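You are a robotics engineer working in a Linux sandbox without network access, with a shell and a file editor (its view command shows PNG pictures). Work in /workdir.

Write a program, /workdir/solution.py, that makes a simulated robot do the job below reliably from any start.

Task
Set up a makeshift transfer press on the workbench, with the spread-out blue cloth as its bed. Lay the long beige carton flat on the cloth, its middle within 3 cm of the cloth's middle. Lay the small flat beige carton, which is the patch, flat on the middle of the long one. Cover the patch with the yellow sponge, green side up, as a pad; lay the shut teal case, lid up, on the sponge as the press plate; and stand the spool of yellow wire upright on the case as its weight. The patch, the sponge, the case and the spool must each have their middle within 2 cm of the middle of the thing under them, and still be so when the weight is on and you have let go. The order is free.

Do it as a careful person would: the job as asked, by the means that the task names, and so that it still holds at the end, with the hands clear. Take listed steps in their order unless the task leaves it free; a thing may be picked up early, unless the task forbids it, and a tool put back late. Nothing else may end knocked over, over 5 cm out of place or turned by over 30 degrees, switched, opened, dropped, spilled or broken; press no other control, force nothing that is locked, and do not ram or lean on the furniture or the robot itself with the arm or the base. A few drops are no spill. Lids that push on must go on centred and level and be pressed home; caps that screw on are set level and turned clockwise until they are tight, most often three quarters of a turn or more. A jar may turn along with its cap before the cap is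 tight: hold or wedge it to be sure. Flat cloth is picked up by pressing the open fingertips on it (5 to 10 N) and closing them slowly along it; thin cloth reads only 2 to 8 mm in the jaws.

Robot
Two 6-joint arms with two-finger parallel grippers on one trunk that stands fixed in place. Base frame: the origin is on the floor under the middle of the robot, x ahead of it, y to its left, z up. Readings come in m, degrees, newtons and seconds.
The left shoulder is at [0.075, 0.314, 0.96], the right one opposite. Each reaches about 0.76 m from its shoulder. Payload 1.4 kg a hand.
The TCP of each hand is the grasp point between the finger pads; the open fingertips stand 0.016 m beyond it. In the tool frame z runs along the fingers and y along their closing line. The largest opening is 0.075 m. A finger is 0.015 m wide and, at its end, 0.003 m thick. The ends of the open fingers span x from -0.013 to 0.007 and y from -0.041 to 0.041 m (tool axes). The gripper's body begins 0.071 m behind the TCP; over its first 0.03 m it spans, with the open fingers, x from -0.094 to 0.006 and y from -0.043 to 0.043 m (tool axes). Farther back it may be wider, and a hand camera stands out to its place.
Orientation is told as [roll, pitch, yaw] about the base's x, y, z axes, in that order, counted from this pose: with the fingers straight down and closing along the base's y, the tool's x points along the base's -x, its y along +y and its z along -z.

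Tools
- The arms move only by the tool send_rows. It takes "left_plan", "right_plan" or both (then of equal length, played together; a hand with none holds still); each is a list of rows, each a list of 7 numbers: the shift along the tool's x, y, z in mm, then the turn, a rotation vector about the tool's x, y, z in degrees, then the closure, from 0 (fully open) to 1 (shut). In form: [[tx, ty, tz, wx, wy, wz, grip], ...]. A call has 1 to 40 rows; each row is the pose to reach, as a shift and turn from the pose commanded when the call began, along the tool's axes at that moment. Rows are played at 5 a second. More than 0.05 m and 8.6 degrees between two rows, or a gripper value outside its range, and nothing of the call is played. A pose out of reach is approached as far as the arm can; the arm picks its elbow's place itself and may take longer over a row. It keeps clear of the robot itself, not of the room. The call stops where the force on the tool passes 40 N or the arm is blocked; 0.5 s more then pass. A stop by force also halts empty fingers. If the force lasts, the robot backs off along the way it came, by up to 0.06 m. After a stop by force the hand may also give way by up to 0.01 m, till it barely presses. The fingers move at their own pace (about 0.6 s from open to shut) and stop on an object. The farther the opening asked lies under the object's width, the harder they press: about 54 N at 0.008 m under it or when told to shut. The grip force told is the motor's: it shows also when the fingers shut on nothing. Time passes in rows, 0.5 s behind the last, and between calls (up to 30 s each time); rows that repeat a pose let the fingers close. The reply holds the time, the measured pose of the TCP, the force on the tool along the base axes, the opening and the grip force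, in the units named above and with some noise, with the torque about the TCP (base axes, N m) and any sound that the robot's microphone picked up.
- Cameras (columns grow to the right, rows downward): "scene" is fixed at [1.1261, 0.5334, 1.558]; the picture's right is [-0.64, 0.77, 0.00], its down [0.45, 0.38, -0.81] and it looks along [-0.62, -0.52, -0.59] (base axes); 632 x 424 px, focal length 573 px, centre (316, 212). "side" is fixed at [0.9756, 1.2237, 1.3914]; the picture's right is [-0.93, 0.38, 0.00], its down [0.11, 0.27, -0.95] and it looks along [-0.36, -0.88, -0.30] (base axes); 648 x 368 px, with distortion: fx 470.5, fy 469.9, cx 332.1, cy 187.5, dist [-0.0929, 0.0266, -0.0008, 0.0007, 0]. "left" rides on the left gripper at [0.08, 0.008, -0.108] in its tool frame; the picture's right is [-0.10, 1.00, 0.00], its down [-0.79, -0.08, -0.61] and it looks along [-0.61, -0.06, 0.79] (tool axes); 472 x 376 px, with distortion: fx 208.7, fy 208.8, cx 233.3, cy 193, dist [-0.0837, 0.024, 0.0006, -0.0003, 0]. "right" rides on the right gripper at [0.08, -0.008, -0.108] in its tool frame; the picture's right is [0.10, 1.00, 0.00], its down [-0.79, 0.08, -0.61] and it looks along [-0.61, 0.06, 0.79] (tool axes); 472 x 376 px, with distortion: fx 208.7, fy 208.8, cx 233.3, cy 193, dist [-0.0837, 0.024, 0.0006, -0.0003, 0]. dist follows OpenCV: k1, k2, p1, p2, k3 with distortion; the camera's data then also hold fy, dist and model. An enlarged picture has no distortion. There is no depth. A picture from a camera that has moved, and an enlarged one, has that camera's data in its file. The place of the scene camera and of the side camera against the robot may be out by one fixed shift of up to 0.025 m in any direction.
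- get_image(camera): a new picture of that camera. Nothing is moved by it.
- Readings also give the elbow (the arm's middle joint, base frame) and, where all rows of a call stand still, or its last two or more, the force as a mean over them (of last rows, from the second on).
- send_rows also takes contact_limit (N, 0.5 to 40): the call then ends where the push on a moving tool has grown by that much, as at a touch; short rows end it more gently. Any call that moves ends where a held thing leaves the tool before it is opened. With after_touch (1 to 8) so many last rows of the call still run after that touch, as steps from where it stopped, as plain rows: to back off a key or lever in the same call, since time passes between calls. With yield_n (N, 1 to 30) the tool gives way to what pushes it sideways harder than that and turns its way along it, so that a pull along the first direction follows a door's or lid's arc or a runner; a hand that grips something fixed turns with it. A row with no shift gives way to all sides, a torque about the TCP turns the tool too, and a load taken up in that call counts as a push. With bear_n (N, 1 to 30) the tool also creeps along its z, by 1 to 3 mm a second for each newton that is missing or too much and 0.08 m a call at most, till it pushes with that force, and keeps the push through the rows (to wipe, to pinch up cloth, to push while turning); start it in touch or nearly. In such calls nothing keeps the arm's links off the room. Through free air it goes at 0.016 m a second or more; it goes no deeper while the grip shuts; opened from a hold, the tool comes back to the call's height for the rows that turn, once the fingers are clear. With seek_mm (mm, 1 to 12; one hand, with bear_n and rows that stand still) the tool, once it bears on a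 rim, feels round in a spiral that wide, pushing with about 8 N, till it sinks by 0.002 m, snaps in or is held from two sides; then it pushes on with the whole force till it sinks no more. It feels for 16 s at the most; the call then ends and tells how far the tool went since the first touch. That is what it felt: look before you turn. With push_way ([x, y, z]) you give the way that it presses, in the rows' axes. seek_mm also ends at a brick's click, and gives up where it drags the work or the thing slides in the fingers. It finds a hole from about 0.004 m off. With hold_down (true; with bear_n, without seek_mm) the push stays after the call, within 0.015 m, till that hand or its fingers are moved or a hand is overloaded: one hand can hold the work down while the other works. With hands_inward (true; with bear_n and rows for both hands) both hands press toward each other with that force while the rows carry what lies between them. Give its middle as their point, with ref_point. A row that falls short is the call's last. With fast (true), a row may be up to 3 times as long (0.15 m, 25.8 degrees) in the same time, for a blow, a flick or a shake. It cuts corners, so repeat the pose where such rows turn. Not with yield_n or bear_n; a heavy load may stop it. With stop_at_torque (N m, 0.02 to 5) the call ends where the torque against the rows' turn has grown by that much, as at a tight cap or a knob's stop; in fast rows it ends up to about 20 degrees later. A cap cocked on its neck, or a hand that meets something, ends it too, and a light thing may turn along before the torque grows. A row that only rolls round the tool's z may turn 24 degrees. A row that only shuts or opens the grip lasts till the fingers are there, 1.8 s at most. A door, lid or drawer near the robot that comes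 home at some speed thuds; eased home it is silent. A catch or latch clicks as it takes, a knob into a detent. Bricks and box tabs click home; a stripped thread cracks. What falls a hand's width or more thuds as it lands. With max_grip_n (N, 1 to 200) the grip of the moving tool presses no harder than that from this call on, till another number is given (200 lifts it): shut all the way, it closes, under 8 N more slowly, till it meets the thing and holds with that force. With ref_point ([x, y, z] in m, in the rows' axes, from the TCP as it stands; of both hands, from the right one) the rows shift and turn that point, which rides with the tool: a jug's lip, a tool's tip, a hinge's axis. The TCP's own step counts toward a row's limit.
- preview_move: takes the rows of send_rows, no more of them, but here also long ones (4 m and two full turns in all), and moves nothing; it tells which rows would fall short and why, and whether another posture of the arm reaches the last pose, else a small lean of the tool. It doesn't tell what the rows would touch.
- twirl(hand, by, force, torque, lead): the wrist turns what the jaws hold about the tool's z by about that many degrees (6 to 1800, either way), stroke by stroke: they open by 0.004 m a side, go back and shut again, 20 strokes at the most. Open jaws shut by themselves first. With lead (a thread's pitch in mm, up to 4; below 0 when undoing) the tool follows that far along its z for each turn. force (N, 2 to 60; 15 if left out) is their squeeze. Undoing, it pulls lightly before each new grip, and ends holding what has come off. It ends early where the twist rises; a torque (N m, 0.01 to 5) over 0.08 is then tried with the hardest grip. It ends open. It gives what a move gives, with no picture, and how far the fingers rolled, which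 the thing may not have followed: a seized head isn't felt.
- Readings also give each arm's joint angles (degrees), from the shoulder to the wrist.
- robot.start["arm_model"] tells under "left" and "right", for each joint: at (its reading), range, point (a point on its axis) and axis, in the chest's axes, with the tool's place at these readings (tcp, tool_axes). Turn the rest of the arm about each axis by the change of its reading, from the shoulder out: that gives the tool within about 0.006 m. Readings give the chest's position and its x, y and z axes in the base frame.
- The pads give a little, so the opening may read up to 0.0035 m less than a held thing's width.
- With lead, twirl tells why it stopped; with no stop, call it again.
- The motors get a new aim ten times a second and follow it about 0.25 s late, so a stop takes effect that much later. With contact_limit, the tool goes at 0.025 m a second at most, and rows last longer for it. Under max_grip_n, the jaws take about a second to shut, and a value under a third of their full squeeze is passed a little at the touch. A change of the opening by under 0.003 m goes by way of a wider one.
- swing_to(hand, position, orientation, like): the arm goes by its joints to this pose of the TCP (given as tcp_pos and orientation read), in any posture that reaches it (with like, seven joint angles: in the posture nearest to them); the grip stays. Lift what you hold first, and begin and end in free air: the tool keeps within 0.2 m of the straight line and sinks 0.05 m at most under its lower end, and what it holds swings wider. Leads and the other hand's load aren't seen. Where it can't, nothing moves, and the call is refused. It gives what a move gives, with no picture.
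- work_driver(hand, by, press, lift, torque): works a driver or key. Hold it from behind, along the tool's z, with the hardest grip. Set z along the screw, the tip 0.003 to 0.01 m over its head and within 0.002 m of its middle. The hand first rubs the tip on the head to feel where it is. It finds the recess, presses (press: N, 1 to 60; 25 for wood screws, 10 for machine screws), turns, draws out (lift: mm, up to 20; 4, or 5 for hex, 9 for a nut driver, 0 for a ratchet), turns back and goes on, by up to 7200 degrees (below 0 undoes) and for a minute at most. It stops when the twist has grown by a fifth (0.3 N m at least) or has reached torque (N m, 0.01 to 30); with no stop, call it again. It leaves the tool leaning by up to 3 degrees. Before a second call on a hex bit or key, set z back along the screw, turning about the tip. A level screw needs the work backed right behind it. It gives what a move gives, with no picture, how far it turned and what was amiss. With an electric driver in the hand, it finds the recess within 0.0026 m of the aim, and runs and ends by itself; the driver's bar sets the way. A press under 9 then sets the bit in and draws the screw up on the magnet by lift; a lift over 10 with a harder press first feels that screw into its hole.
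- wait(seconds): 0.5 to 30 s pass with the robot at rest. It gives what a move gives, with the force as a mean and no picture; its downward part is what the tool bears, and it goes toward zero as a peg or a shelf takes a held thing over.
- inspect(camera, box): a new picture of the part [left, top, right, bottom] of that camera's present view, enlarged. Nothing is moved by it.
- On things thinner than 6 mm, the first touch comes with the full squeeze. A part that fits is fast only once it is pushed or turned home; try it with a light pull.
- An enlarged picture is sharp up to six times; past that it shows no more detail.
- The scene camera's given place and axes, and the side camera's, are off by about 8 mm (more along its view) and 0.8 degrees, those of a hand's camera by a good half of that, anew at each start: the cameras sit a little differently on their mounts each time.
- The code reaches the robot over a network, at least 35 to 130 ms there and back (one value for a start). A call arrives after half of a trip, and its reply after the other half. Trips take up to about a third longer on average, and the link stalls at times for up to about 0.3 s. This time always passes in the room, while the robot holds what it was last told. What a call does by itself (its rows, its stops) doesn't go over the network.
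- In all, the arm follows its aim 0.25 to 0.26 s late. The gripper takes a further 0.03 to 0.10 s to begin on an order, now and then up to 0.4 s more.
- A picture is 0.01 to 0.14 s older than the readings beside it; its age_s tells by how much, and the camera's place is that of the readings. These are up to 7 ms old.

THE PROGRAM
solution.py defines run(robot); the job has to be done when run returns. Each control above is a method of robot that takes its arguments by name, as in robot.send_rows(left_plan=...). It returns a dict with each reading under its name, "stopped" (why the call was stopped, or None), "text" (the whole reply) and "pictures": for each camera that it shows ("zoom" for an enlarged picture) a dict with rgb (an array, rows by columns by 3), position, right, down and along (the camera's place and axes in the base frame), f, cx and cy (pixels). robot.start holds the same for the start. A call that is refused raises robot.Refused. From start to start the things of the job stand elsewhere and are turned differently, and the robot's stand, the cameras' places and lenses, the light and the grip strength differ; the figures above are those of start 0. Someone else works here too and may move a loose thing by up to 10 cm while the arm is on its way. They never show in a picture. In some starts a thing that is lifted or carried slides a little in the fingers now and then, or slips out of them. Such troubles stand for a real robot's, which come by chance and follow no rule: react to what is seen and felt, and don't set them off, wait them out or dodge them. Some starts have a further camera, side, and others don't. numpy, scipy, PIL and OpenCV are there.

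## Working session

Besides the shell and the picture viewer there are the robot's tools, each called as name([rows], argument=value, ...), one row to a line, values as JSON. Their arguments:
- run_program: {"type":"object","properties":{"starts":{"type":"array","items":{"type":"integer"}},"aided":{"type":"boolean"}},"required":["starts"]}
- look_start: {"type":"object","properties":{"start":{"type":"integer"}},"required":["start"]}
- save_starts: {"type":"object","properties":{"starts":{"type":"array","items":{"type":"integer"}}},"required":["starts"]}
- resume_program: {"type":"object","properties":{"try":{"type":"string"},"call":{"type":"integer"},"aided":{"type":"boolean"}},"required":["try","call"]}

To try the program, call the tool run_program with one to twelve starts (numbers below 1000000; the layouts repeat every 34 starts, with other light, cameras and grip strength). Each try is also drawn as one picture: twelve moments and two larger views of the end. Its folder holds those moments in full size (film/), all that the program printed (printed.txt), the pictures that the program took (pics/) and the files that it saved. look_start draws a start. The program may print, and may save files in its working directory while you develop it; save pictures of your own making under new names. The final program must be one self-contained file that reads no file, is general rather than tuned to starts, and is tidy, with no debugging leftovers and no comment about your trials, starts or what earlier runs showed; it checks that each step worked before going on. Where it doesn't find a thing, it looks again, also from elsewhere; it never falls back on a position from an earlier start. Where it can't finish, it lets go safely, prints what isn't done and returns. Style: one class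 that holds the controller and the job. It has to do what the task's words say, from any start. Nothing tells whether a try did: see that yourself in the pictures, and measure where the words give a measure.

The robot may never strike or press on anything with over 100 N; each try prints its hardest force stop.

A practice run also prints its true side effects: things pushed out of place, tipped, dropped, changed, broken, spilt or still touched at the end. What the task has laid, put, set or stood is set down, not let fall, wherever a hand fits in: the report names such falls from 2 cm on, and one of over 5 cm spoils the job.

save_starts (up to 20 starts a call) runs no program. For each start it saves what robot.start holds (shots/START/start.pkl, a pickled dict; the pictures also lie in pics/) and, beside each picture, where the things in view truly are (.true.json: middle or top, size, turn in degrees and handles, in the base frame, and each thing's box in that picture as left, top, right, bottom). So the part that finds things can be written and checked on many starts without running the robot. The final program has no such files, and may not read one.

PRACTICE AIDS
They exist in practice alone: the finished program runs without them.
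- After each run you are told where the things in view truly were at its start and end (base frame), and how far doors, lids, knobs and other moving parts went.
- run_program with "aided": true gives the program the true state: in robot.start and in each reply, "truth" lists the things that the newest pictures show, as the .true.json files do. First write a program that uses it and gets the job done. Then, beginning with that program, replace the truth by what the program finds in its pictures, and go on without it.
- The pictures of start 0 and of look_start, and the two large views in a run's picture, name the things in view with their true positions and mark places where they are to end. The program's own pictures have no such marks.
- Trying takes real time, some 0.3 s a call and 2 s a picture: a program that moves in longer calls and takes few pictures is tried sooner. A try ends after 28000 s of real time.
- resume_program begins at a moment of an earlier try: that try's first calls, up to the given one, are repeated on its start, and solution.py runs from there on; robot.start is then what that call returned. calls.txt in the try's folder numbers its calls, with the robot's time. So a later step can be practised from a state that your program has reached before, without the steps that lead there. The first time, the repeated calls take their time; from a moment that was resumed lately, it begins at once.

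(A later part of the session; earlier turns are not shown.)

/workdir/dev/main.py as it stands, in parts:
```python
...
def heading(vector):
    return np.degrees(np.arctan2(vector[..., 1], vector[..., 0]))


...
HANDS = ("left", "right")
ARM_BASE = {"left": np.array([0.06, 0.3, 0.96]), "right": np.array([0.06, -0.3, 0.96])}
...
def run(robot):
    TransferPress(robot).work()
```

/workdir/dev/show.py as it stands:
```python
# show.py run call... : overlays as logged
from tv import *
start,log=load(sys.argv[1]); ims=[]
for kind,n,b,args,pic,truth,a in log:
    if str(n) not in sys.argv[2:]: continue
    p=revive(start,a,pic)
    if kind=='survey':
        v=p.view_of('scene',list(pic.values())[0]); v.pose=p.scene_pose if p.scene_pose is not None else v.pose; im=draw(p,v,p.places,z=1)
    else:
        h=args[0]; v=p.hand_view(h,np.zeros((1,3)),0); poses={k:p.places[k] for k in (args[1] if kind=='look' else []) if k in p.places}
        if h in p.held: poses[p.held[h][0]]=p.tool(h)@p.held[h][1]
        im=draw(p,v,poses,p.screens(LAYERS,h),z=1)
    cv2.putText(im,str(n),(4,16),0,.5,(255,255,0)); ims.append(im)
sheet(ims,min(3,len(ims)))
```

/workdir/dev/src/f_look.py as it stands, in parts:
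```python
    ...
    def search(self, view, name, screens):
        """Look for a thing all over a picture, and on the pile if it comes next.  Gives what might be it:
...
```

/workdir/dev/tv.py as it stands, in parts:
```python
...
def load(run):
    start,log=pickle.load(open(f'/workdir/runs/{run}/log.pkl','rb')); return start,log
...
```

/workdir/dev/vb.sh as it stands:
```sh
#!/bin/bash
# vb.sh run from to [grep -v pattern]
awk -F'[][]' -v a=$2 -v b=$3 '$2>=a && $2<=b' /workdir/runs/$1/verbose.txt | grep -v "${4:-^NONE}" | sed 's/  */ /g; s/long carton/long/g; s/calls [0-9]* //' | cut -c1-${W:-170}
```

```bash
cd /workdir/dev; W=150 ./vb.sh 030_start49 0 75 'glide\|grip' | head -60; python - <<'E'
import subprocess,re
V=open('/workdir/runs/030_start49/verbose.txt').read(); n=re.findall(r'\[(\d+)\] (?:look|survey) ',V)[:6]; print(n); subprocess.run(['python','show.py','030_start49',*n])
E
```

```text
[2] !! send_rows None ['clock: 1.7', "left hand out of reach, approached as far as the arm can: row 1 (row 1: the arm would meet the robot's body; sho
[3] !! send_rows None ['clock: 2.5', "left hand out of reach, approached as far as the arm can: row 1 (row 1: the arm would meet the robot's body; sho
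[4] !! send_rows None ['clock: 3.3', "left hand out of reach, approached as far as the arm can: row 1 (row 1: the arm would meet the robot's body; sho
[5] !! send_rows None ['clock: 4.0', "left hand out of reach, approached as far as the arm can: row 1 (row 1: the arm would meet the robot's body; sho
[6] !! send_rows None ['clock: 4.8', "left hand out of reach, approached as far as the arm can: row 1 (row 1: the arm would meet the robot's body; sho
[9] !! send_rows None ['clock: 8.8', "left hand out of reach, approached as far as the arm can: row 1 (row 1: the arm would meet the robot's body; sho
[9] travel left [ 339.3 319.6 1080. ] y-176 t28.0 miss [ -97.9 -6.4 -207.7] slack 32 F [-1.1, -0.9, 2.0] gap 0.0752
[10] travel right [ 340. -299.9 1080. ] y-180 t28.0 miss [ 1.4 -0.4 -1.4] slack 32 F [-4.2, 0.3, -5.3] gap 0.0754
[11] survey [506.2 -46.4] [0.524, -0.069, 0.903] []
[11] case [480.9 180.3 900. ] y-1 t0.0 TRUE [497. 155. 908.] y180 t0
[11] spool [ 630.4 -373.5 900. ] y35 t0.0 TRUE [ 647. -394. 920.] y67 t0
[11] sponge [ 427.6 -362.3 900. ] y-1 t0.0 TRUE [ 445. -384. 916.] y90 tNone
[11] long [793.3 211.6 900. ] y-0 t0.0 TRUE [806. 189. 908.] y180 t0
[11] patch [555.6 212.3 900. ] y14 t0.0 TRUE [570. 187. 906.] y13 t0
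[11] == move ['long'] clock 10.1 real 19
[11] == slide ['long'] clock 10.1 real 19
[12] !! send_rows None ['clock: 12.9', "left hand out of reach, approached as far as the arm can: row 1 (row 1: the arm would meet the robot's body; s
[12] travel left [ 423.4 17.9 1000. ] y142 t24.0 miss [-182.1 295.3 -127.8] slack 43 F [-1.5, -1.2, 0.5] gap 0.0752
[15] !! send_rows None ['clock: 15.0', "left hand out of reach, approached as far as the arm can: row 1 (row 1: the arm would meet the robot's body; s
[15] travel left [ 368.1 60.8 1000. ] y142 t24.0 miss [-126.9 252.4 -127.9] slack 58 F [-1.3, -1.2, 1.1] gap 0.0752
[17] calib left [ 4.5 0.6 -1.7] {'scene': array([ 0. , -0.2, 4.9]), 'right': array([ 0.1, -0.2, 5.2]), 'side': array([ 0.1, -0.2, 4.8])}
[19] !! send_rows None ['clock: 22.7', "left hand out of reach, approached as far as the arm can: row 1 (row 1: the arm would meet the robot's body; s
[19] travel left [ 686.5 198.1 1007.3] y111 t65.0 miss [-445.2 115.1 -135.9] slack 47 F [-0.6, 0.6, 1.3] gap 0.0001
[21] look left False err [0. 0. 0.] [0. 0. 0.] {'long': 0.0}
[21] long [793.3 211.6 900. ] y-0 t0.0 TRUE [806. 189. 908.] y180 t0
[21] slide RAISED Setback('the long is not where it was')
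[21] move RAISED Setback('the long is not where it was')
[23] !! send_rows None ['clock: 26.5', "left hand out of reach, approached as far as the arm can: row 1 (row 1: the arm would meet the robot's body; s
[24] !! send_rows None ['clock: 27.3', "left hand out of reach, approached as far as the arm can: row 1 (row 1: the arm would meet the robot's body; s
[25] !! send_rows None ['clock: 28.1', "left hand out of reach, approached as far as the arm can: row 1 (row 1: the arm would meet the robot's body; s
[26] !! send_rows None ['clock: 28.9', "left hand out of reach, approached as far as the arm can: row 1 (row 1: the arm would meet the robot's body; s
[27] !! send_rows None ['clock: 29.7', "left hand out of reach, approached as far as the arm can: row 1 (row 1: the arm would meet the robot's body; s
[27] travel left [ 339.3 319.6 1080. ] y-176 t28.0 miss [ -98. -6.1 -208.6] slack 32 F [0.7, 0.1, -0.5] gap 0.0742
[28] survey [505.9 -46. ] [0.524, -0.069, 0.903] []
[28] case [480.7 180.4 900. ] y-0 t0.0 TRUE [497. 155. 908.] y180 t0
[28] spool [ 630.5 -373.5 900. ] y35 t0.0 TRUE [ 647. -394. 920.] y67 t0
[28] sponge [ 427.6 -362.2 900. ] y-0 t0.0 TRUE [ 445. -384. 916.] y90 tNone
[28] patch [555.6 212.4 900. ] y14 t0.0 TRUE [570. 187. 906.] y13 t0
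[28] long [792.9 211.6 900. ] y-1 t0.0 TRUE [806. 189. 908.] y180 t0
[28] == move ['long'] clock 29.7 real 47
[28] == pick ['long'] clock 29.7 real 47
[29] !! send_rows None ['clock: 31.2', "left hand out of reach, approached as far as the arm can: row 1 (row 1: the arm would meet the robot's body; s
[29] travel left [ 704.6 219.2 1001.1] y169 t54.0 miss [-463.3 94.4 -129.7] slack 5 F [-0.1, 0.3, -0.3] gap 0.0742
[31] look left True err [ 10.7 56.5 -15.3] [-0.2 0.7 0.3] {'long': 0.57}
[31] long [792.9 211.6 900. ] y157 t0.0 TRUE [806. 189. 908.] y180 t0
[32] !! send_rows None ['clock: 36.1', "left hand out of reach, approached as far as the arm can: row 1 (row 1: the arm would meet the robot's body; s
[47] look left False err [ 10.7 56.5 -15.3] [-0.2 0.7 0.3] {'long': 0.0}
[47] long [792.9 211.6 900. ] y157 t0.0 TRUE [806. 189. 908.] y180 t0
[47] pick RAISED Setback('the long is not where it was')
[47] move RAISED Setback('the long is not where it was')
[48] !! send_rows None ['clock: 140.9', "left hand out of reach, approached as far as the arm can: row 8 (row 8: the arm would meet the robot's body; 
[49] !! send_rows None ['clock: 141.7', "left hand out of reach, approached as far as the arm can: row 1 (row 1: the arm would meet the robot's body; 
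[54] travel left [ 339.3 319.6 1080. ] y-176 t28.0 miss [-53.6 -14.5 -17.8] slack 25 F [0.0, 0.2, -4.3] gap 0.0744
[55] survey [505.7 -46. ] [0.524, -0.069, 0.903] []
[55] case [480.7 180.3 900. ] y-0 t0.0 TRUE [497. 155. 908.] y180 t0
[55] spool [ 630.5 -373.5 900. ] y34 t0.0 TRUE [ 647. -394. 920.] y67 t0
[55] sponge [ 427.6 -362.2 900. ] y-0 t0.0 TRUE [ 445. -384. 916.] y90 tNone
[55] patch [555.7 212.4 900. ] y14 t0.0 TRUE [570. 187. 906.] y13 t0
[55] == look_around [] clock 174.0 real 201
[56] travel left [ 328.6 91.5 1060. ] y142 t22.0 miss [-43.2 -13.6 -31.5] slack 19 F [-1.2, 4.1, -3.2] gap 0.0744
['11', '21', '28', '31', '47', '55']
```

View /workdir/dev/v.png

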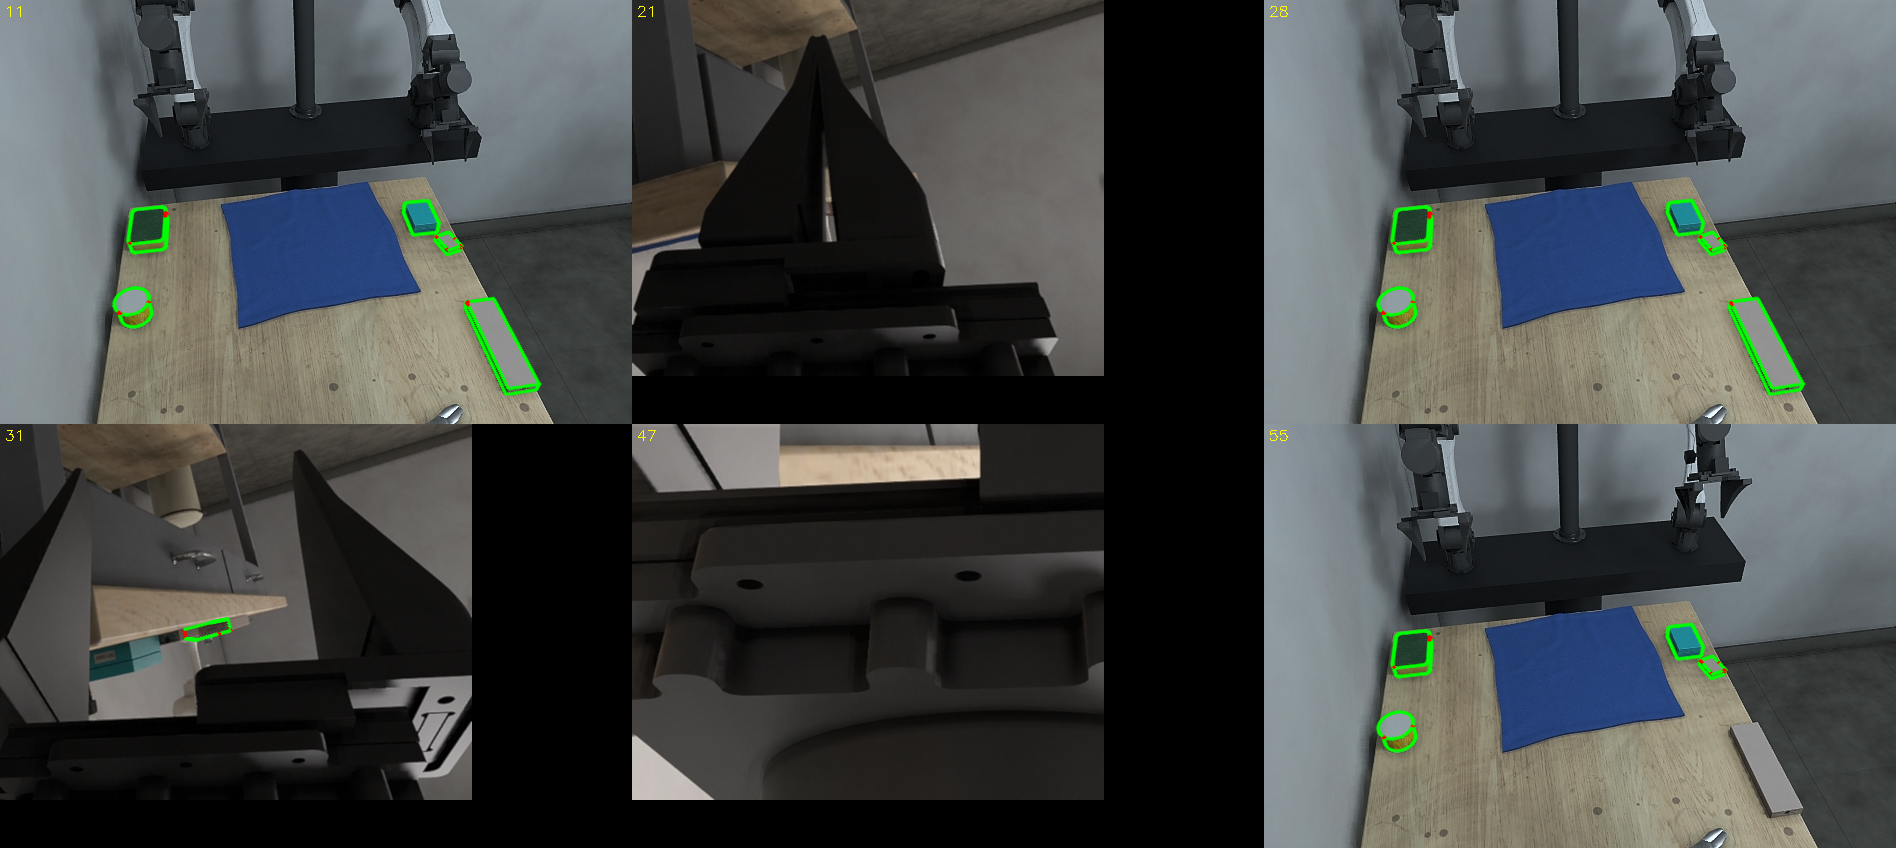

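```bash
cd /workdir/dev; grep '^\[\(2\|3\|32\|48\)\] *!!' ../runs/030_start49/verbose.txt | cut -c1-800; grep -h 'out of reach' ../runs/030_*/verbose.txt ../runs/018_*/verbose.txt -c | tr '\n' ' '; python - <<'E'
from tv import *
from collections import Counter
S=[pickle.load(open(f,'rb')) for f in glob.glob('/workdir/shots/*/start.pkl')]+[pickle.load(open(f,'rb'))[0] for f in glob.glob('/workdir/runs/0[13]*/log.pkl')]
c=Counter()
for s in S:
    for h in HANDS:
        d=np.array(s[h+'_tcp_pos'])-ARM_BASE[h]; c[h,round(np.hypot(*d[:2]),2),int(round(heading(d)/5)*5),round(s[h+'_tcp_pos'][2],2)]+=1
for k in sorted(c): print(k[0],float(k[1]),k[2],k[3],c[k],end=' | ')
s=pickle.load(open('/workdir/runs/030_start49/log.pkl','rb'))[0]; print(s['left_joint angles'],s['left_tcp_pos'])
E
```

```text
[2]    !! send_rows None ['clock: 1.7', "left hand out of reach, approached as far as the arm can: row 1 (row 1: the arm would meet the robot's body; short by 0.005 m and 1.0 degrees)", "left joints allow a turn about the tool's z of: [70.0, 0.0]"]
[3]    !! send_rows None ['clock: 2.5', "left hand out of reach, approached as far as the arm can: row 1 (row 1: the arm would meet the robot's body; short by 0.033 m and 4.0 degrees)", "left joints allow a turn about the tool's z of: [60.0, 0.0]"]
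[32]    !! send_rows None ['clock: 36.1', "left hand out of reach, approached as far as the arm can: row 1 (row 1: the arm would meet the robot's body; short by 0.037 m and 1.0 degrees)", "left joints allow a turn about the tool's z of: [60.0, 0.0]"]
[48]    !! send_rows None ['clock: 140.9', "left hand out of reach, approached as far as the arm can: row 8 (row 8: the arm would meet the robot's body; short by 0.009 m and 1.0 degrees)", "left joints allow a turn about the tool's z of: [130.0, 0.0]"]
0 0 0 0 18 0 0 0 0 0 0 0 0 0 0 0 0 0 0 0 0 0 0 0 left 0.18 5 0.87 2 | left 0.24 0 1.03 8 | left 0.25 0 0.88 2 | left 0.25 0 1.03 13 | left 0.33 0 0.89 6 | left 0.34 0 0.88 4 | left 0.34 0 0.89 25 | left 0.35 50 0.89 3 | left 0.36 45 0.89 3 | left 0.36 50 0.89 1 | left 0.44 0 0.88 6 | left 0.44 0 0.89 6 | right 0.24 -45 1.03 4 | right 0.24 -40 1.03 4 | right 0.24 0 0.88 1 | right 0.25 0 0.88 31 | right 0.34 0 0.88 14 | right 0.43 0 1.03 5 | right 0.43 0 1.04 3 | right 0.44 0 1.03 2 | right 0.44 0 1.04 15 | [0.3, -51.8, 0.0, 163.9, 28.9, 90.5, -16.0] [0.2407, 0.3127, 0.8734]
```

```bash
cd /workdir/dev; grep -n '== slide' ../runs/030_start50/verbose.txt; W=150 ./vb.sh 030_start50 72 125 'grip' | head -48; python - <<'E'
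import subprocess,re
V=open('/workdir/runs/030_start50/verbose.txt').read(); k=int(re.search(r'\[(\d+)\] == slide',V)[1]); n=[x for x in re.findall(r'\[(\d+)\] (?:look|survey) ',V) if int(x)>k][:4]; print(n); subprocess.run(['python','show.py','030_start50',*n])
E
```

```text
84:[69] == slide ['sponge'] clock 109.7 real 169
111:[102] == slide ['sponge'] clock 160.7 real 245
[73] travel right [ 310.7 -148.2 1000. ] y-149 t24.0 miss [ 0.9 -1.1 -0.6] slack 58 F [3.7, 2.6, 2.2] gap 0.0748
[76] travel right [ 324.7 -51.5 1000. ] y-137 t24.0 miss [-2.6 -1.3 -0.8] slack 57 F [-1.6, -2.1, -1.9] gap 0.0748
[79] travel right [ 273.7 -99.4 1000. ] y-137 t24.0 miss [1.1 0.4 0.8] slack 58 F [3.2, 3.0, 2.4] gap 0.0748
[82] travel right [ 402.9 -180.7 1000. ] y-161 t24.0 miss [1.4 0.7 0.1] slack 56 F [-5.0, -1.4, -2.7] gap 0.0748
[85] travel right [ 336.8 -203.7 1000. ] y-161 t24.0 miss [-1.5 -0.9 -0.6] slack 58 F [4.4, 1.5, 3.0] gap 0.0748
[87] calib right [ 0.8 -0.3 3.7] {'scene': array([ 0.1, -0.2, 4.9]), 'right': array([ 0.1, -0.2, 4.9]), 'side': array([ 0.2, -0.3, 4.8]), 'left': arra
[89] travel right [ 468.2 -373.5 1028.3] y-177 t32.0 miss [ 1.6 1.1 -0.5] slack 7 F [-7.0, -0.4, -3.1] gap 0.0002
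[91] look right True err [-14.7 4.5 -3.3] [ 0.9 -1.2 0.5] {'sponge': 0.98}
[91] sponge [ 474.6 -398.3 900. ] y2 t0.0 TRUE [ 495. -405. 916.] y90 tNone
[92] glide right [ 475.1 -389.5 962. ] y-175 t32.0 miss [-0.6 0.3 -2.8] slack 45 F [9.4, 1.3, 1.6] gap 0.0002
[94] look right True err [-13.8 3.5 -5.5] [ 0.9 -1. 0.3] {'sponge': 0.97}
[94] sponge [ 474.6 -398.3 900. ] y2 t0.0 TRUE [ 495. -405. 916.] y90 tNone
[96] glide right [ 476.7 -392.8 951.3] y-175 t32.0 miss [-0.2 0.1 -1.6] slack 50 F [5.5, 0.3, 0.7] gap 0.0002
[98] glide right [ 452.2 -342.7 993.8] y-175 t31.5 miss [2.8 0.2 6.9] slack 24 F [-7.9, -1.8, -3.1] gap 0.0002
[99] travel right [ 340. -299.7 1080. ] y-180 t28.0 miss [ 0.1 -0.5 -1.5] slack 28 F [3.5, 1.4, 2.0] gap 0.0002
[102] survey [454.8 -60.7] [0.475, -0.069, 0.903] ['long', 'patch']
[102] case [368.8 164.1 900. ] y-0 t0.0 TRUE [390. 155. 908.] y180 t0
[102] spool [ 446. -276.8 900. ] y35 t0.0 TRUE [ 467. -283. 920.] y215 t0
[102] sponge [ 476. -398.1 900. ] y15 t0.0 TRUE [ 496. -405. 916.] y90 tNone
[102] long [456.8 -56. 906. ] y-40 t0.0 TRUE [476. -63. 913.] y140 t0
[102] patch [454.3 -54.7 922. ] y50 t0.5 TRUE [473. -62. 927.] y230 t0
[102] == move ['sponge'] clock 160.7 real 245
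[102] == slide ['sponge'] clock 160.7 real 245
[104] travel right [ 468.4 -373.5 1028.3] y-174 t32.0 miss [-0.8 -0.5 1.3] slack 10 F [-7.0, -0.5, -3.3] gap 0.0004
[106] look right True err [-15.6 3.5 -3.9] [ 0.8 -1.4 0.6] {'sponge': 0.98}
[106] sponge [ 476. -398.1 900. ] y17 t0.0 TRUE [ 496. -405. 916.] y90 tNone
[107] glide right [ 476. -389.2 962. ] y-172 t32.0 miss [ 1.1 0.6 -1.4] slack 48 F [1.8, 0.4, 0.5] gap 0.0004
[109] look right True err [-13.8 4.1 -5.5] [ 0.8 -1.2 0.5] {'sponge': 0.99}
[109] sponge [ 476. -398.1 900. ] y17 t0.0 TRUE [ 496. -405. 916.] y90 tNone
[110] glide right [ 477.7 -392.4 951.3] y-172 t32.0 miss [ 0.2 0.3 -2.3] slack 54 F [-0.6, 0.0, -0.3] gap 0.0004
[112] glide right [ 453.6 -342. 995.1] y-172 t31.7 miss [3.1 0.1 7.9] slack 27 F [-6.7, -1.8, -2.2] gap 0.0004
[113] travel right [ 340. -299.7 1080. ] y-180 t28.0 miss [ 0.2 -0.4 -1.9] slack 28 F [2.7, 0.5, 1.4] gap 0.0004
[116] survey [455.2 -60.3] [0.475, -0.069, 0.903] ['long', 'patch']
[116] case [368.8 164.1 900. ] y-0 t0.0 TRUE [390. 155. 908.] y180 t0
[116] spool [ 446. -276.8 900. ] y35 t0.0 TRUE [ 467. -283. 920.] y215 t0
[116] sponge [ 456. -348.1 900. ] y17 t0.0 TRUE [ 481. -365. 933.] y90 tNone
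[116] long [456.8 -56. 906. ] y-40 t0.0 TRUE [476. -63. 913.] y140 t0
[116] patch [454.2 -54.7 921.9] y50 t0.6 TRUE [473. -62. 927.] y230 t0
[116] == move ['sponge'] clock 189.8 real 295
[116] == pick ['sponge'] clock 189.8 real 295
[117] travel right [ 427.3 -352.3 1005.4] y-159 t26.0 miss [ 1.2 -1.8 -0.2] slack 46 F [-4.1, 1.2, -1.6] gap 0.0752
[119] look right False err [-13.8 4.1 -5.5] [ 0.8 -1.2 0.5] {'sponge': 0.16}
[119] sponge [ 456. -348.1 900. ] y17 t0.0 TRUE [ 481. -365. 933.] y90 tNone
[119] pick RAISED Setback('the sponge is not where it was')
[119] move RAISED Setback('the sponge is not where it was')
[120] travel right [ 340. -299.7 1080. ] y-180 t28.0 miss [0.7 0.6 0.2] slack 28 F [0.1, -0.5, -1.8] gap 0.0752
[122] survey [455.7 -60.2] [0.475, -0.069, 0.903] ['long', 'patch']
[122] case [368.8 164.1 900. ] y-0 t0.0 TRUE [390. 155. 908.] y180 t0
['91', '94', '102', '106']
```

```bash
cd /workdir/dev; ls; wc -l src/*.py; cat build.sh; cat src/a_geom.py src/b_things.py
```

```text
a.txt
b.txt
base.py
build.sh
col.py
col2.py
e1.py
e2.py
e3.py
e4.py
e5.py
e6.py
ed.py
fr.py
hooks.py
j6.py
jumps.py
kp.py
lay.py
m0.png
m10.png
m20.png
m30.png
main.py
mont.py
occ.py
offs.py
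pnp1.py
redo.py
show.py
sl.py
src
src_old1
src_old2
summ.py
t1.py
t10.py
t11.py
t12.py
t13.py
t14.py
t2.py
t3.py
t4.py
t5.py
t6.py
t7.py
t8.py
t9.py
tint.py
top.py
tp.py
tv.py
v.png
v2.png
vb.sh
vis0.py
x1.py
x2.py
x3.py
x4.py
x5.py
x6.py
x7.py
x8.py
   92 src/a_geom.py
  112 src/b_things.py
  153 src/c_vision.py
  197 src/d_plan.py
  166 src/e_move.py
  360 src/f_look.py
  226 src/g_job.py
 1306 total
#!/bin/bash
cd /workdir/dev; cat src/[a-g]_*.py > main.py
if [ "$1" = final ]; then cp main.py ../solution.py; else cat main.py hooks.py $1 > ../solution.py; fi
python -m py_compile ../solution.py
"""Stack a makeshift transfer press on the blue cloth: long carton, patch, sponge, case, spool.

The scene camera tells roughly where things lie.  Every grasp and every setting-down is then
steered by the camera on the hand, by fitting the things' known shapes to its pictures.
Poses are 4 x 4 matrices in metres; a thing's pose is that of the middle of its underside.
"""
from collections import Counter
from contextlib import suppress
from itertools import product
from types import SimpleNamespace

import cv2
import numpy as np
from scipy.spatial import ConvexHull
from scipy.spatial.transform import Rotation

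UP = np.array([0.0, 0.0, 1.0])
FINGERS_DOWN = np.diag([-1.0, 1.0, -1.0])


def frame(position=(0, 0, 0), axes=np.eye(3)):
    """Pose (or array of poses) from position and axes."""
    position, axes = np.asarray(position, float), np.asarray(axes, float)
    pose = np.zeros(np.broadcast_shapes(position.shape[:-1], axes.shape[:-2]) + (4, 4))
    pose[..., :3, :3], pose[..., :3, 3], pose[..., 3, 3] = axes, position, 1
    return pose


def turn(axis, degrees):
    """Rotation matrix (or array of them) about the x, y or z axis."""
    vectors = np.radians(np.asarray(degrees, float))[..., None] * np.eye(3)["xyz".index(axis)]
    return Rotation.from_rotvec(vectors.reshape(-1, 3)).as_matrix().reshape(vectors.shape + (3,))


def carry(pose, points):
    """Points given in a pose's own frame, told in the frame around it."""
    return points @ np.swapaxes(pose[..., :3, :3], -1, -2) + pose[..., None, :3, 3]


def nudge(pose, shift, twist=(0, 0, 0), pivot=None):
    """The pose turned by a rotation vector about the pivot (else about itself), then shifted."""
    axes = Rotation.from_rotvec(twist).as_matrix()
    pivot = pose[..., :3, 3] if pivot is None else pivot
    return frame((pose[..., :3, 3] - pivot) @ axes.T + pivot + shift, axes @ pose[..., :3, :3])


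def unit(vectors):
    return vectors / (np.linalg.norm(vectors, axis=-1, keepdims=True) + 1e-12)


def heading(vector):
    return np.degrees(np.arctan2(vector[..., 1], vector[..., 0]))


def wrap(degrees, period=360):
    return (degrees + period / 2) % period - period / 2


def ramp(value, zero, one):
    return np.clip((value - zero) / (one - zero), 0, 1)


def lattice(*spans, step=0.004):
    """All shifts within so much along x, y and z."""
    return np.array(list(product(*(np.linspace(-span, span, 2 * round(span / step) + 1) for span in spans))))


def slab(length, width, levels, corner=0.0):
    """Corner points of a block with rounded upright edges; each level is a height and an inset."""
    angles = np.radians(np.arange(7.5, 360, 15))
    circle = np.stack([np.cos(angles), np.sin(angles)], 1)
    core = np.sign(circle) * [length / 2 - corner, width / 2 - corner]
    return np.array([(x, y, height) for height, inset in levels
                     for x, y in np.unique(core + (corner - inset) * circle, axis=0)])


def solid(points, colour=None):
    """A convex part: its bounding planes, and points along its edges with the faces that meet there."""
    hull = ConvexHull(points)
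    samples = []
    for face, other in product(range(len(hull.simplices)), range(3)):
        beside = hull.neighbors[face, other]
        normals = hull.equations[[face, beside], :3]
        if face < beside and normals[0] @ normals[1] < 0.9999:
            start, end = points[np.delete(hull.simplices[face], other)]
            count = int(np.ceil(np.linalg.norm(end - start) / 0.004))
            samples += [(start + (end - start) * (k + 0.5) / count, unit(end - start), *normals)
                        for k in range(count)]
    spots, along, first, second = np.swapaxes(samples, 0, 1)
    return SimpleNamespace(colour=colour, corners=points, planes=np.unique(hull.equations.round(7), axis=0),
                           spots=spots, along=along, first=first, second=second)


BENCH = 0.900
CLOTH_TOP = BENCH + 0.006
WALL_GAP = 0.021  # between the bench's edge, as it shows, and the wall
LONG, PATCH, SPONGE, CASE, SPOOL = LAYERS = ("long carton", "patch", "sponge", "case", "spool")
SIZE = {LONG: (0.168, 0.049, 0.016), PATCH: (0.042, 0.030, 0.012), SPONGE: (0.096, 0.066, 0.032),
        CASE: (0.070, 0.050, 0.026), SPOOL: (0.056, 0.056, 0.040)}
PARTS = {
    LONG: [solid(slab(0.168, 0.049, [(0, 0), (0.0158, 0.0003)]), "shaded beige"),
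           solid(slab(0.168, 0.049, [(0.0157, 0), (0.016, 0)]), "beige")],
    PATCH: [solid(slab(0.042, 0.030, [(0, 0), (0.0118, 0.0003)]), "shaded beige"),
            solid(slab(0.042, 0.030, [(0.0117, 0), (0.012, 0)]), "beige")],
    SPONGE: [solid(slab(0.0958, 0.0654, [(0, 0.0023), (0.0023, 0), (0.029, 0)], 0.009), "yellow"),
             solid(slab(0.096, 0.0656, [(0.0258, 0), (0.030, 0), (0.032, 0.002)], 0.009), "green")],
    CASE: [solid(slab(0.070, 0.050, [(0, 0), (0.026, 0)]), "teal")],
    SPOOL: [solid(slab(0.051, 0.051, [(0.003, 0), (0.039, 0)], 0.0255), "yellow"),
            solid(slab(0.056, 0.056, [(0.038, 0), (0.040, 0)], 0.028), "white")],
}
# Ranges of log(red / green) and log(blue / green), counted from the colour of the bench's wood:
# (none below, full from, full up to, none above).
COLOURS = {
    "blue": ((-0.85, -0.65, -0.30, -0.15), (0.30, 0.50, 2.0, 3.0)),
    "teal": ((-5.0, -4.0, -0.70, -0.35), (0.00, 0.12, 0.55, 0.70)),
    "green": ((-1.10, -0.90, -0.36, -0.15), (-0.70, -0.50, 0.02, 0.14)),
    "yellow": ((-0.45, -0.25, 0.20, 0.32), (-5.0, -4.0, -0.40, -0.15)),
    "beige": ((-0.14, -0.07, 0.10, 0.20), (0.03, 0.12, 0.24, 0.36)),
    "shaded beige": ((-0.32, -0.20, 0.08, 0.16), (-0.01, 0.07, 0.50, 0.62)),
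    "wood": ((-0.15, -0.08, 0.12, 0.20), (-0.25, -0.15, 0.04, 0.11)),
    "white": ((-0.27, -0.19, -0.02, 0.06), (0.05, 0.14, 0.28, 0.38)),
}
CLOTH_TINT = np.array([-0.52, 0.75, -0.70])

# How each thing is taken: places along it, sides (0: across its width, 90: across its length), how far
# the jaws may be askew (degrees), heights of the fingertips over its underside, and the squeeze (N).
GRASPS = {
    LONG: ((0, -0.015, -0.03, -0.04, -0.05), (0,), (0, 5, 10), (0.003, 0.006), 30),
    PATCH: ((0, -0.006), (0, 90), (0, 8, 16, 24), (0.0025,), 15),
    SPONGE: ((0, -0.01, -0.02), (0,), (0, 4, 8), (0.008, 0.012), 7),
    CASE: ((0, -0.006, -0.012), (0,), (0, 5, 10), (0.004,), 25),
    SPOOL: ((0, -0.004), range(0, 180, 10), (0,), (0.012, 0.018), 35),
}
# A thing that cannot be taken where it lies is first slid under a fingertip: to within this radius of the
# arm's base, and off the wall.
EASY_REACH = {LONG: 0.69, PATCH: 0.64, SPONGE: 0.65, CASE: 0.65, SPOOL: 0.665}
SLIDING_PRESS = 3.0  # N
# Tilts and rolls of the hand at which a fingertip has grip on a smooth top: steep, or flat and on its side.
SLIDING_POSTURES = [*product((20, 32, 40), (0, -30, 30, -66, 66)), *product((66, 70), (-54, 54)),
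                    *product((65, 68, 71, 74, 78, 82), (-68, 68))]

HANDS = ("left", "right")
ARM_BASE = {"left": np.array([0.06, 0.3, 0.96]), "right": np.array([0.06, -0.3, 0.96])}
SHOULDER, UPPER_ARM, FOREARM, FOREARM_BEND, WRIST_LINK = 0.02, 0.264, 0.2523, 13.8, 0.074
WRIST = np.array([-0.044, 0, -0.1664])
FULL_STRETCH = 0.5155
JOINT_RANGE = np.array([140, 115, 170, 87, 87, 117])
JOINT_PLAY = np.array([0.2, 0.5, 0.45, 0.4, 0.3, 0.25])  # degrees by which friction keeps each joint behind
JOINT_STIFFNESS = np.array([80, 80, 80, 10, 10, 10])  # N m per radian
PAD = np.array([0.001, 0, 0.009])  # the part of the fingers that holds a flat thing
# Balls (x, y, z, radius) that fill the fingers, open and shut, and the rest of the hand with its camera.
OPEN_FINGERS, SHUT_FINGERS = (np.array([(x, side * (half_gap + y), z, radius) for side in (-1, 1) for x, y, z, radius in [
    (0.001, 0.0015, 0.011, 0.005), (-0.004, 0.0035, -0.004, 0.007), (-0.015, 0.0075, -0.03, 0.011),
    (-0.015, 0.0235, -0.058, 0.006), (-0.058, 0.0235, -0.058, 0.006)]]) for half_gap in (0.0375, 0))
HAND_BALLS = np.array([(x, side * y, z, radius) for side in (-1, 1) for x, y, z, radius in [
    (-0.004, 0.035, -0.081, 0.011), (-0.004, 0.012, -0.081, 0.011), (-0.082, 0.033, -0.085, 0.011),
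    (-0.04, 0.048, -0.066, 0.007), (0.084, 0.008, -0.115, 0.015)]]
    + [(-0.044, 0, -0.12, 0.036), (*WRIST, 0.045), (-0.044, 0, -0.24, 0.047), (0.02, 0, -0.125, 0.008),
       (0.05, 0, -0.12, 0.008)])

TIP = np.array([0.0063, 0.039, 0.016])  # the corner of an open fingertip that the hand's camera sees
# What the hand's camera sees of a finger whose pad lies at y = 0, and of the gripper's body.
FINGER_SHAPE = np.array([(0.008, -0.0005, 0.017), (-0.002, -0.0005, 0.017), (0.008, 0.005, 0.017),
                         (-0.002, 0.005, 0.017), (-0.012, -0.0005, -0.062), (-0.062, -0.0005, -0.062),
                         (-0.012, 0.040, -0.062), (-0.062, 0.040, -0.062)])
FINGERS = {side: solid(FINGER_SHAPE * [1, side, 1]) for side in (-1, 1)}
GRIPPER_BODY = solid(np.array(list(product((-0.095, 0.004), (-0.07, 0.07), (-0.11, -0.06)))))


class Setback(Exception):
    """A step did not go as planned; the job looks again and goes on from there."""


class Impasse(Exception):
    """The job cannot be finished."""


class TransferPress:
    """The controller and the job."""

    def __init__(self, robot):
        self.robot = robot
        self.readings = robot.start
        self.casts = {}  # per camera: its colour cast
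        self.scene_pose = None  # the scene camera's pose, corrected by the sizes of the things
        self.mount_errors = {}  # per hand: by how much its camera really sits elsewhere
        self.errors = {hand: (np.zeros(3), np.eye(3)) for hand in HANDS}  # true tool pose against the read one
        self.aims = {}  # per hand: the pose last commanded
        self.anchored = set()  # the hands whose error is known from a look
        self.drags = {hand: np.zeros(6) for hand in HANDS}  # per joint: the way its friction is wound up (-1 to 1)
        self.grips = {hand: 0.0 for hand in HANDS}
        self.held = {}  # per hand: the name of the thing in it, and its pose in the tool's frame
        self.places = {}  # per thing that is not in a hand: its pose
        self.pile = []  # the layers that lie on one another, from below
        self.misses = Counter()  # per thing: how often in a row a hand did not find it at its place
        self.placings = Counter()  # per thing: how often it has been put on the pile
        self.fumbles = []  # the tool poses at which the fingers got no hold
        self.strokes = []  # the places from which things have been slid
        self.cloth = self.middle = None  # the cloth's outline and its middle
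        self.wall = np.array([0, 0, 0, 1.0])  # its outward normal and its distance along that
        self.homes = {hand: heading(self.read_pose(hand)[:3, 3] - ARM_BASE[hand]) for hand in HANDS}
        self.wholes = {camera: self.view_of(camera, picture) for camera, picture in robot.start["pictures"].items()}
        self.mounts = {hand: np.linalg.inv(self.read_pose(hand)) @ self.wholes[hand].pose for hand in HANDS}
```

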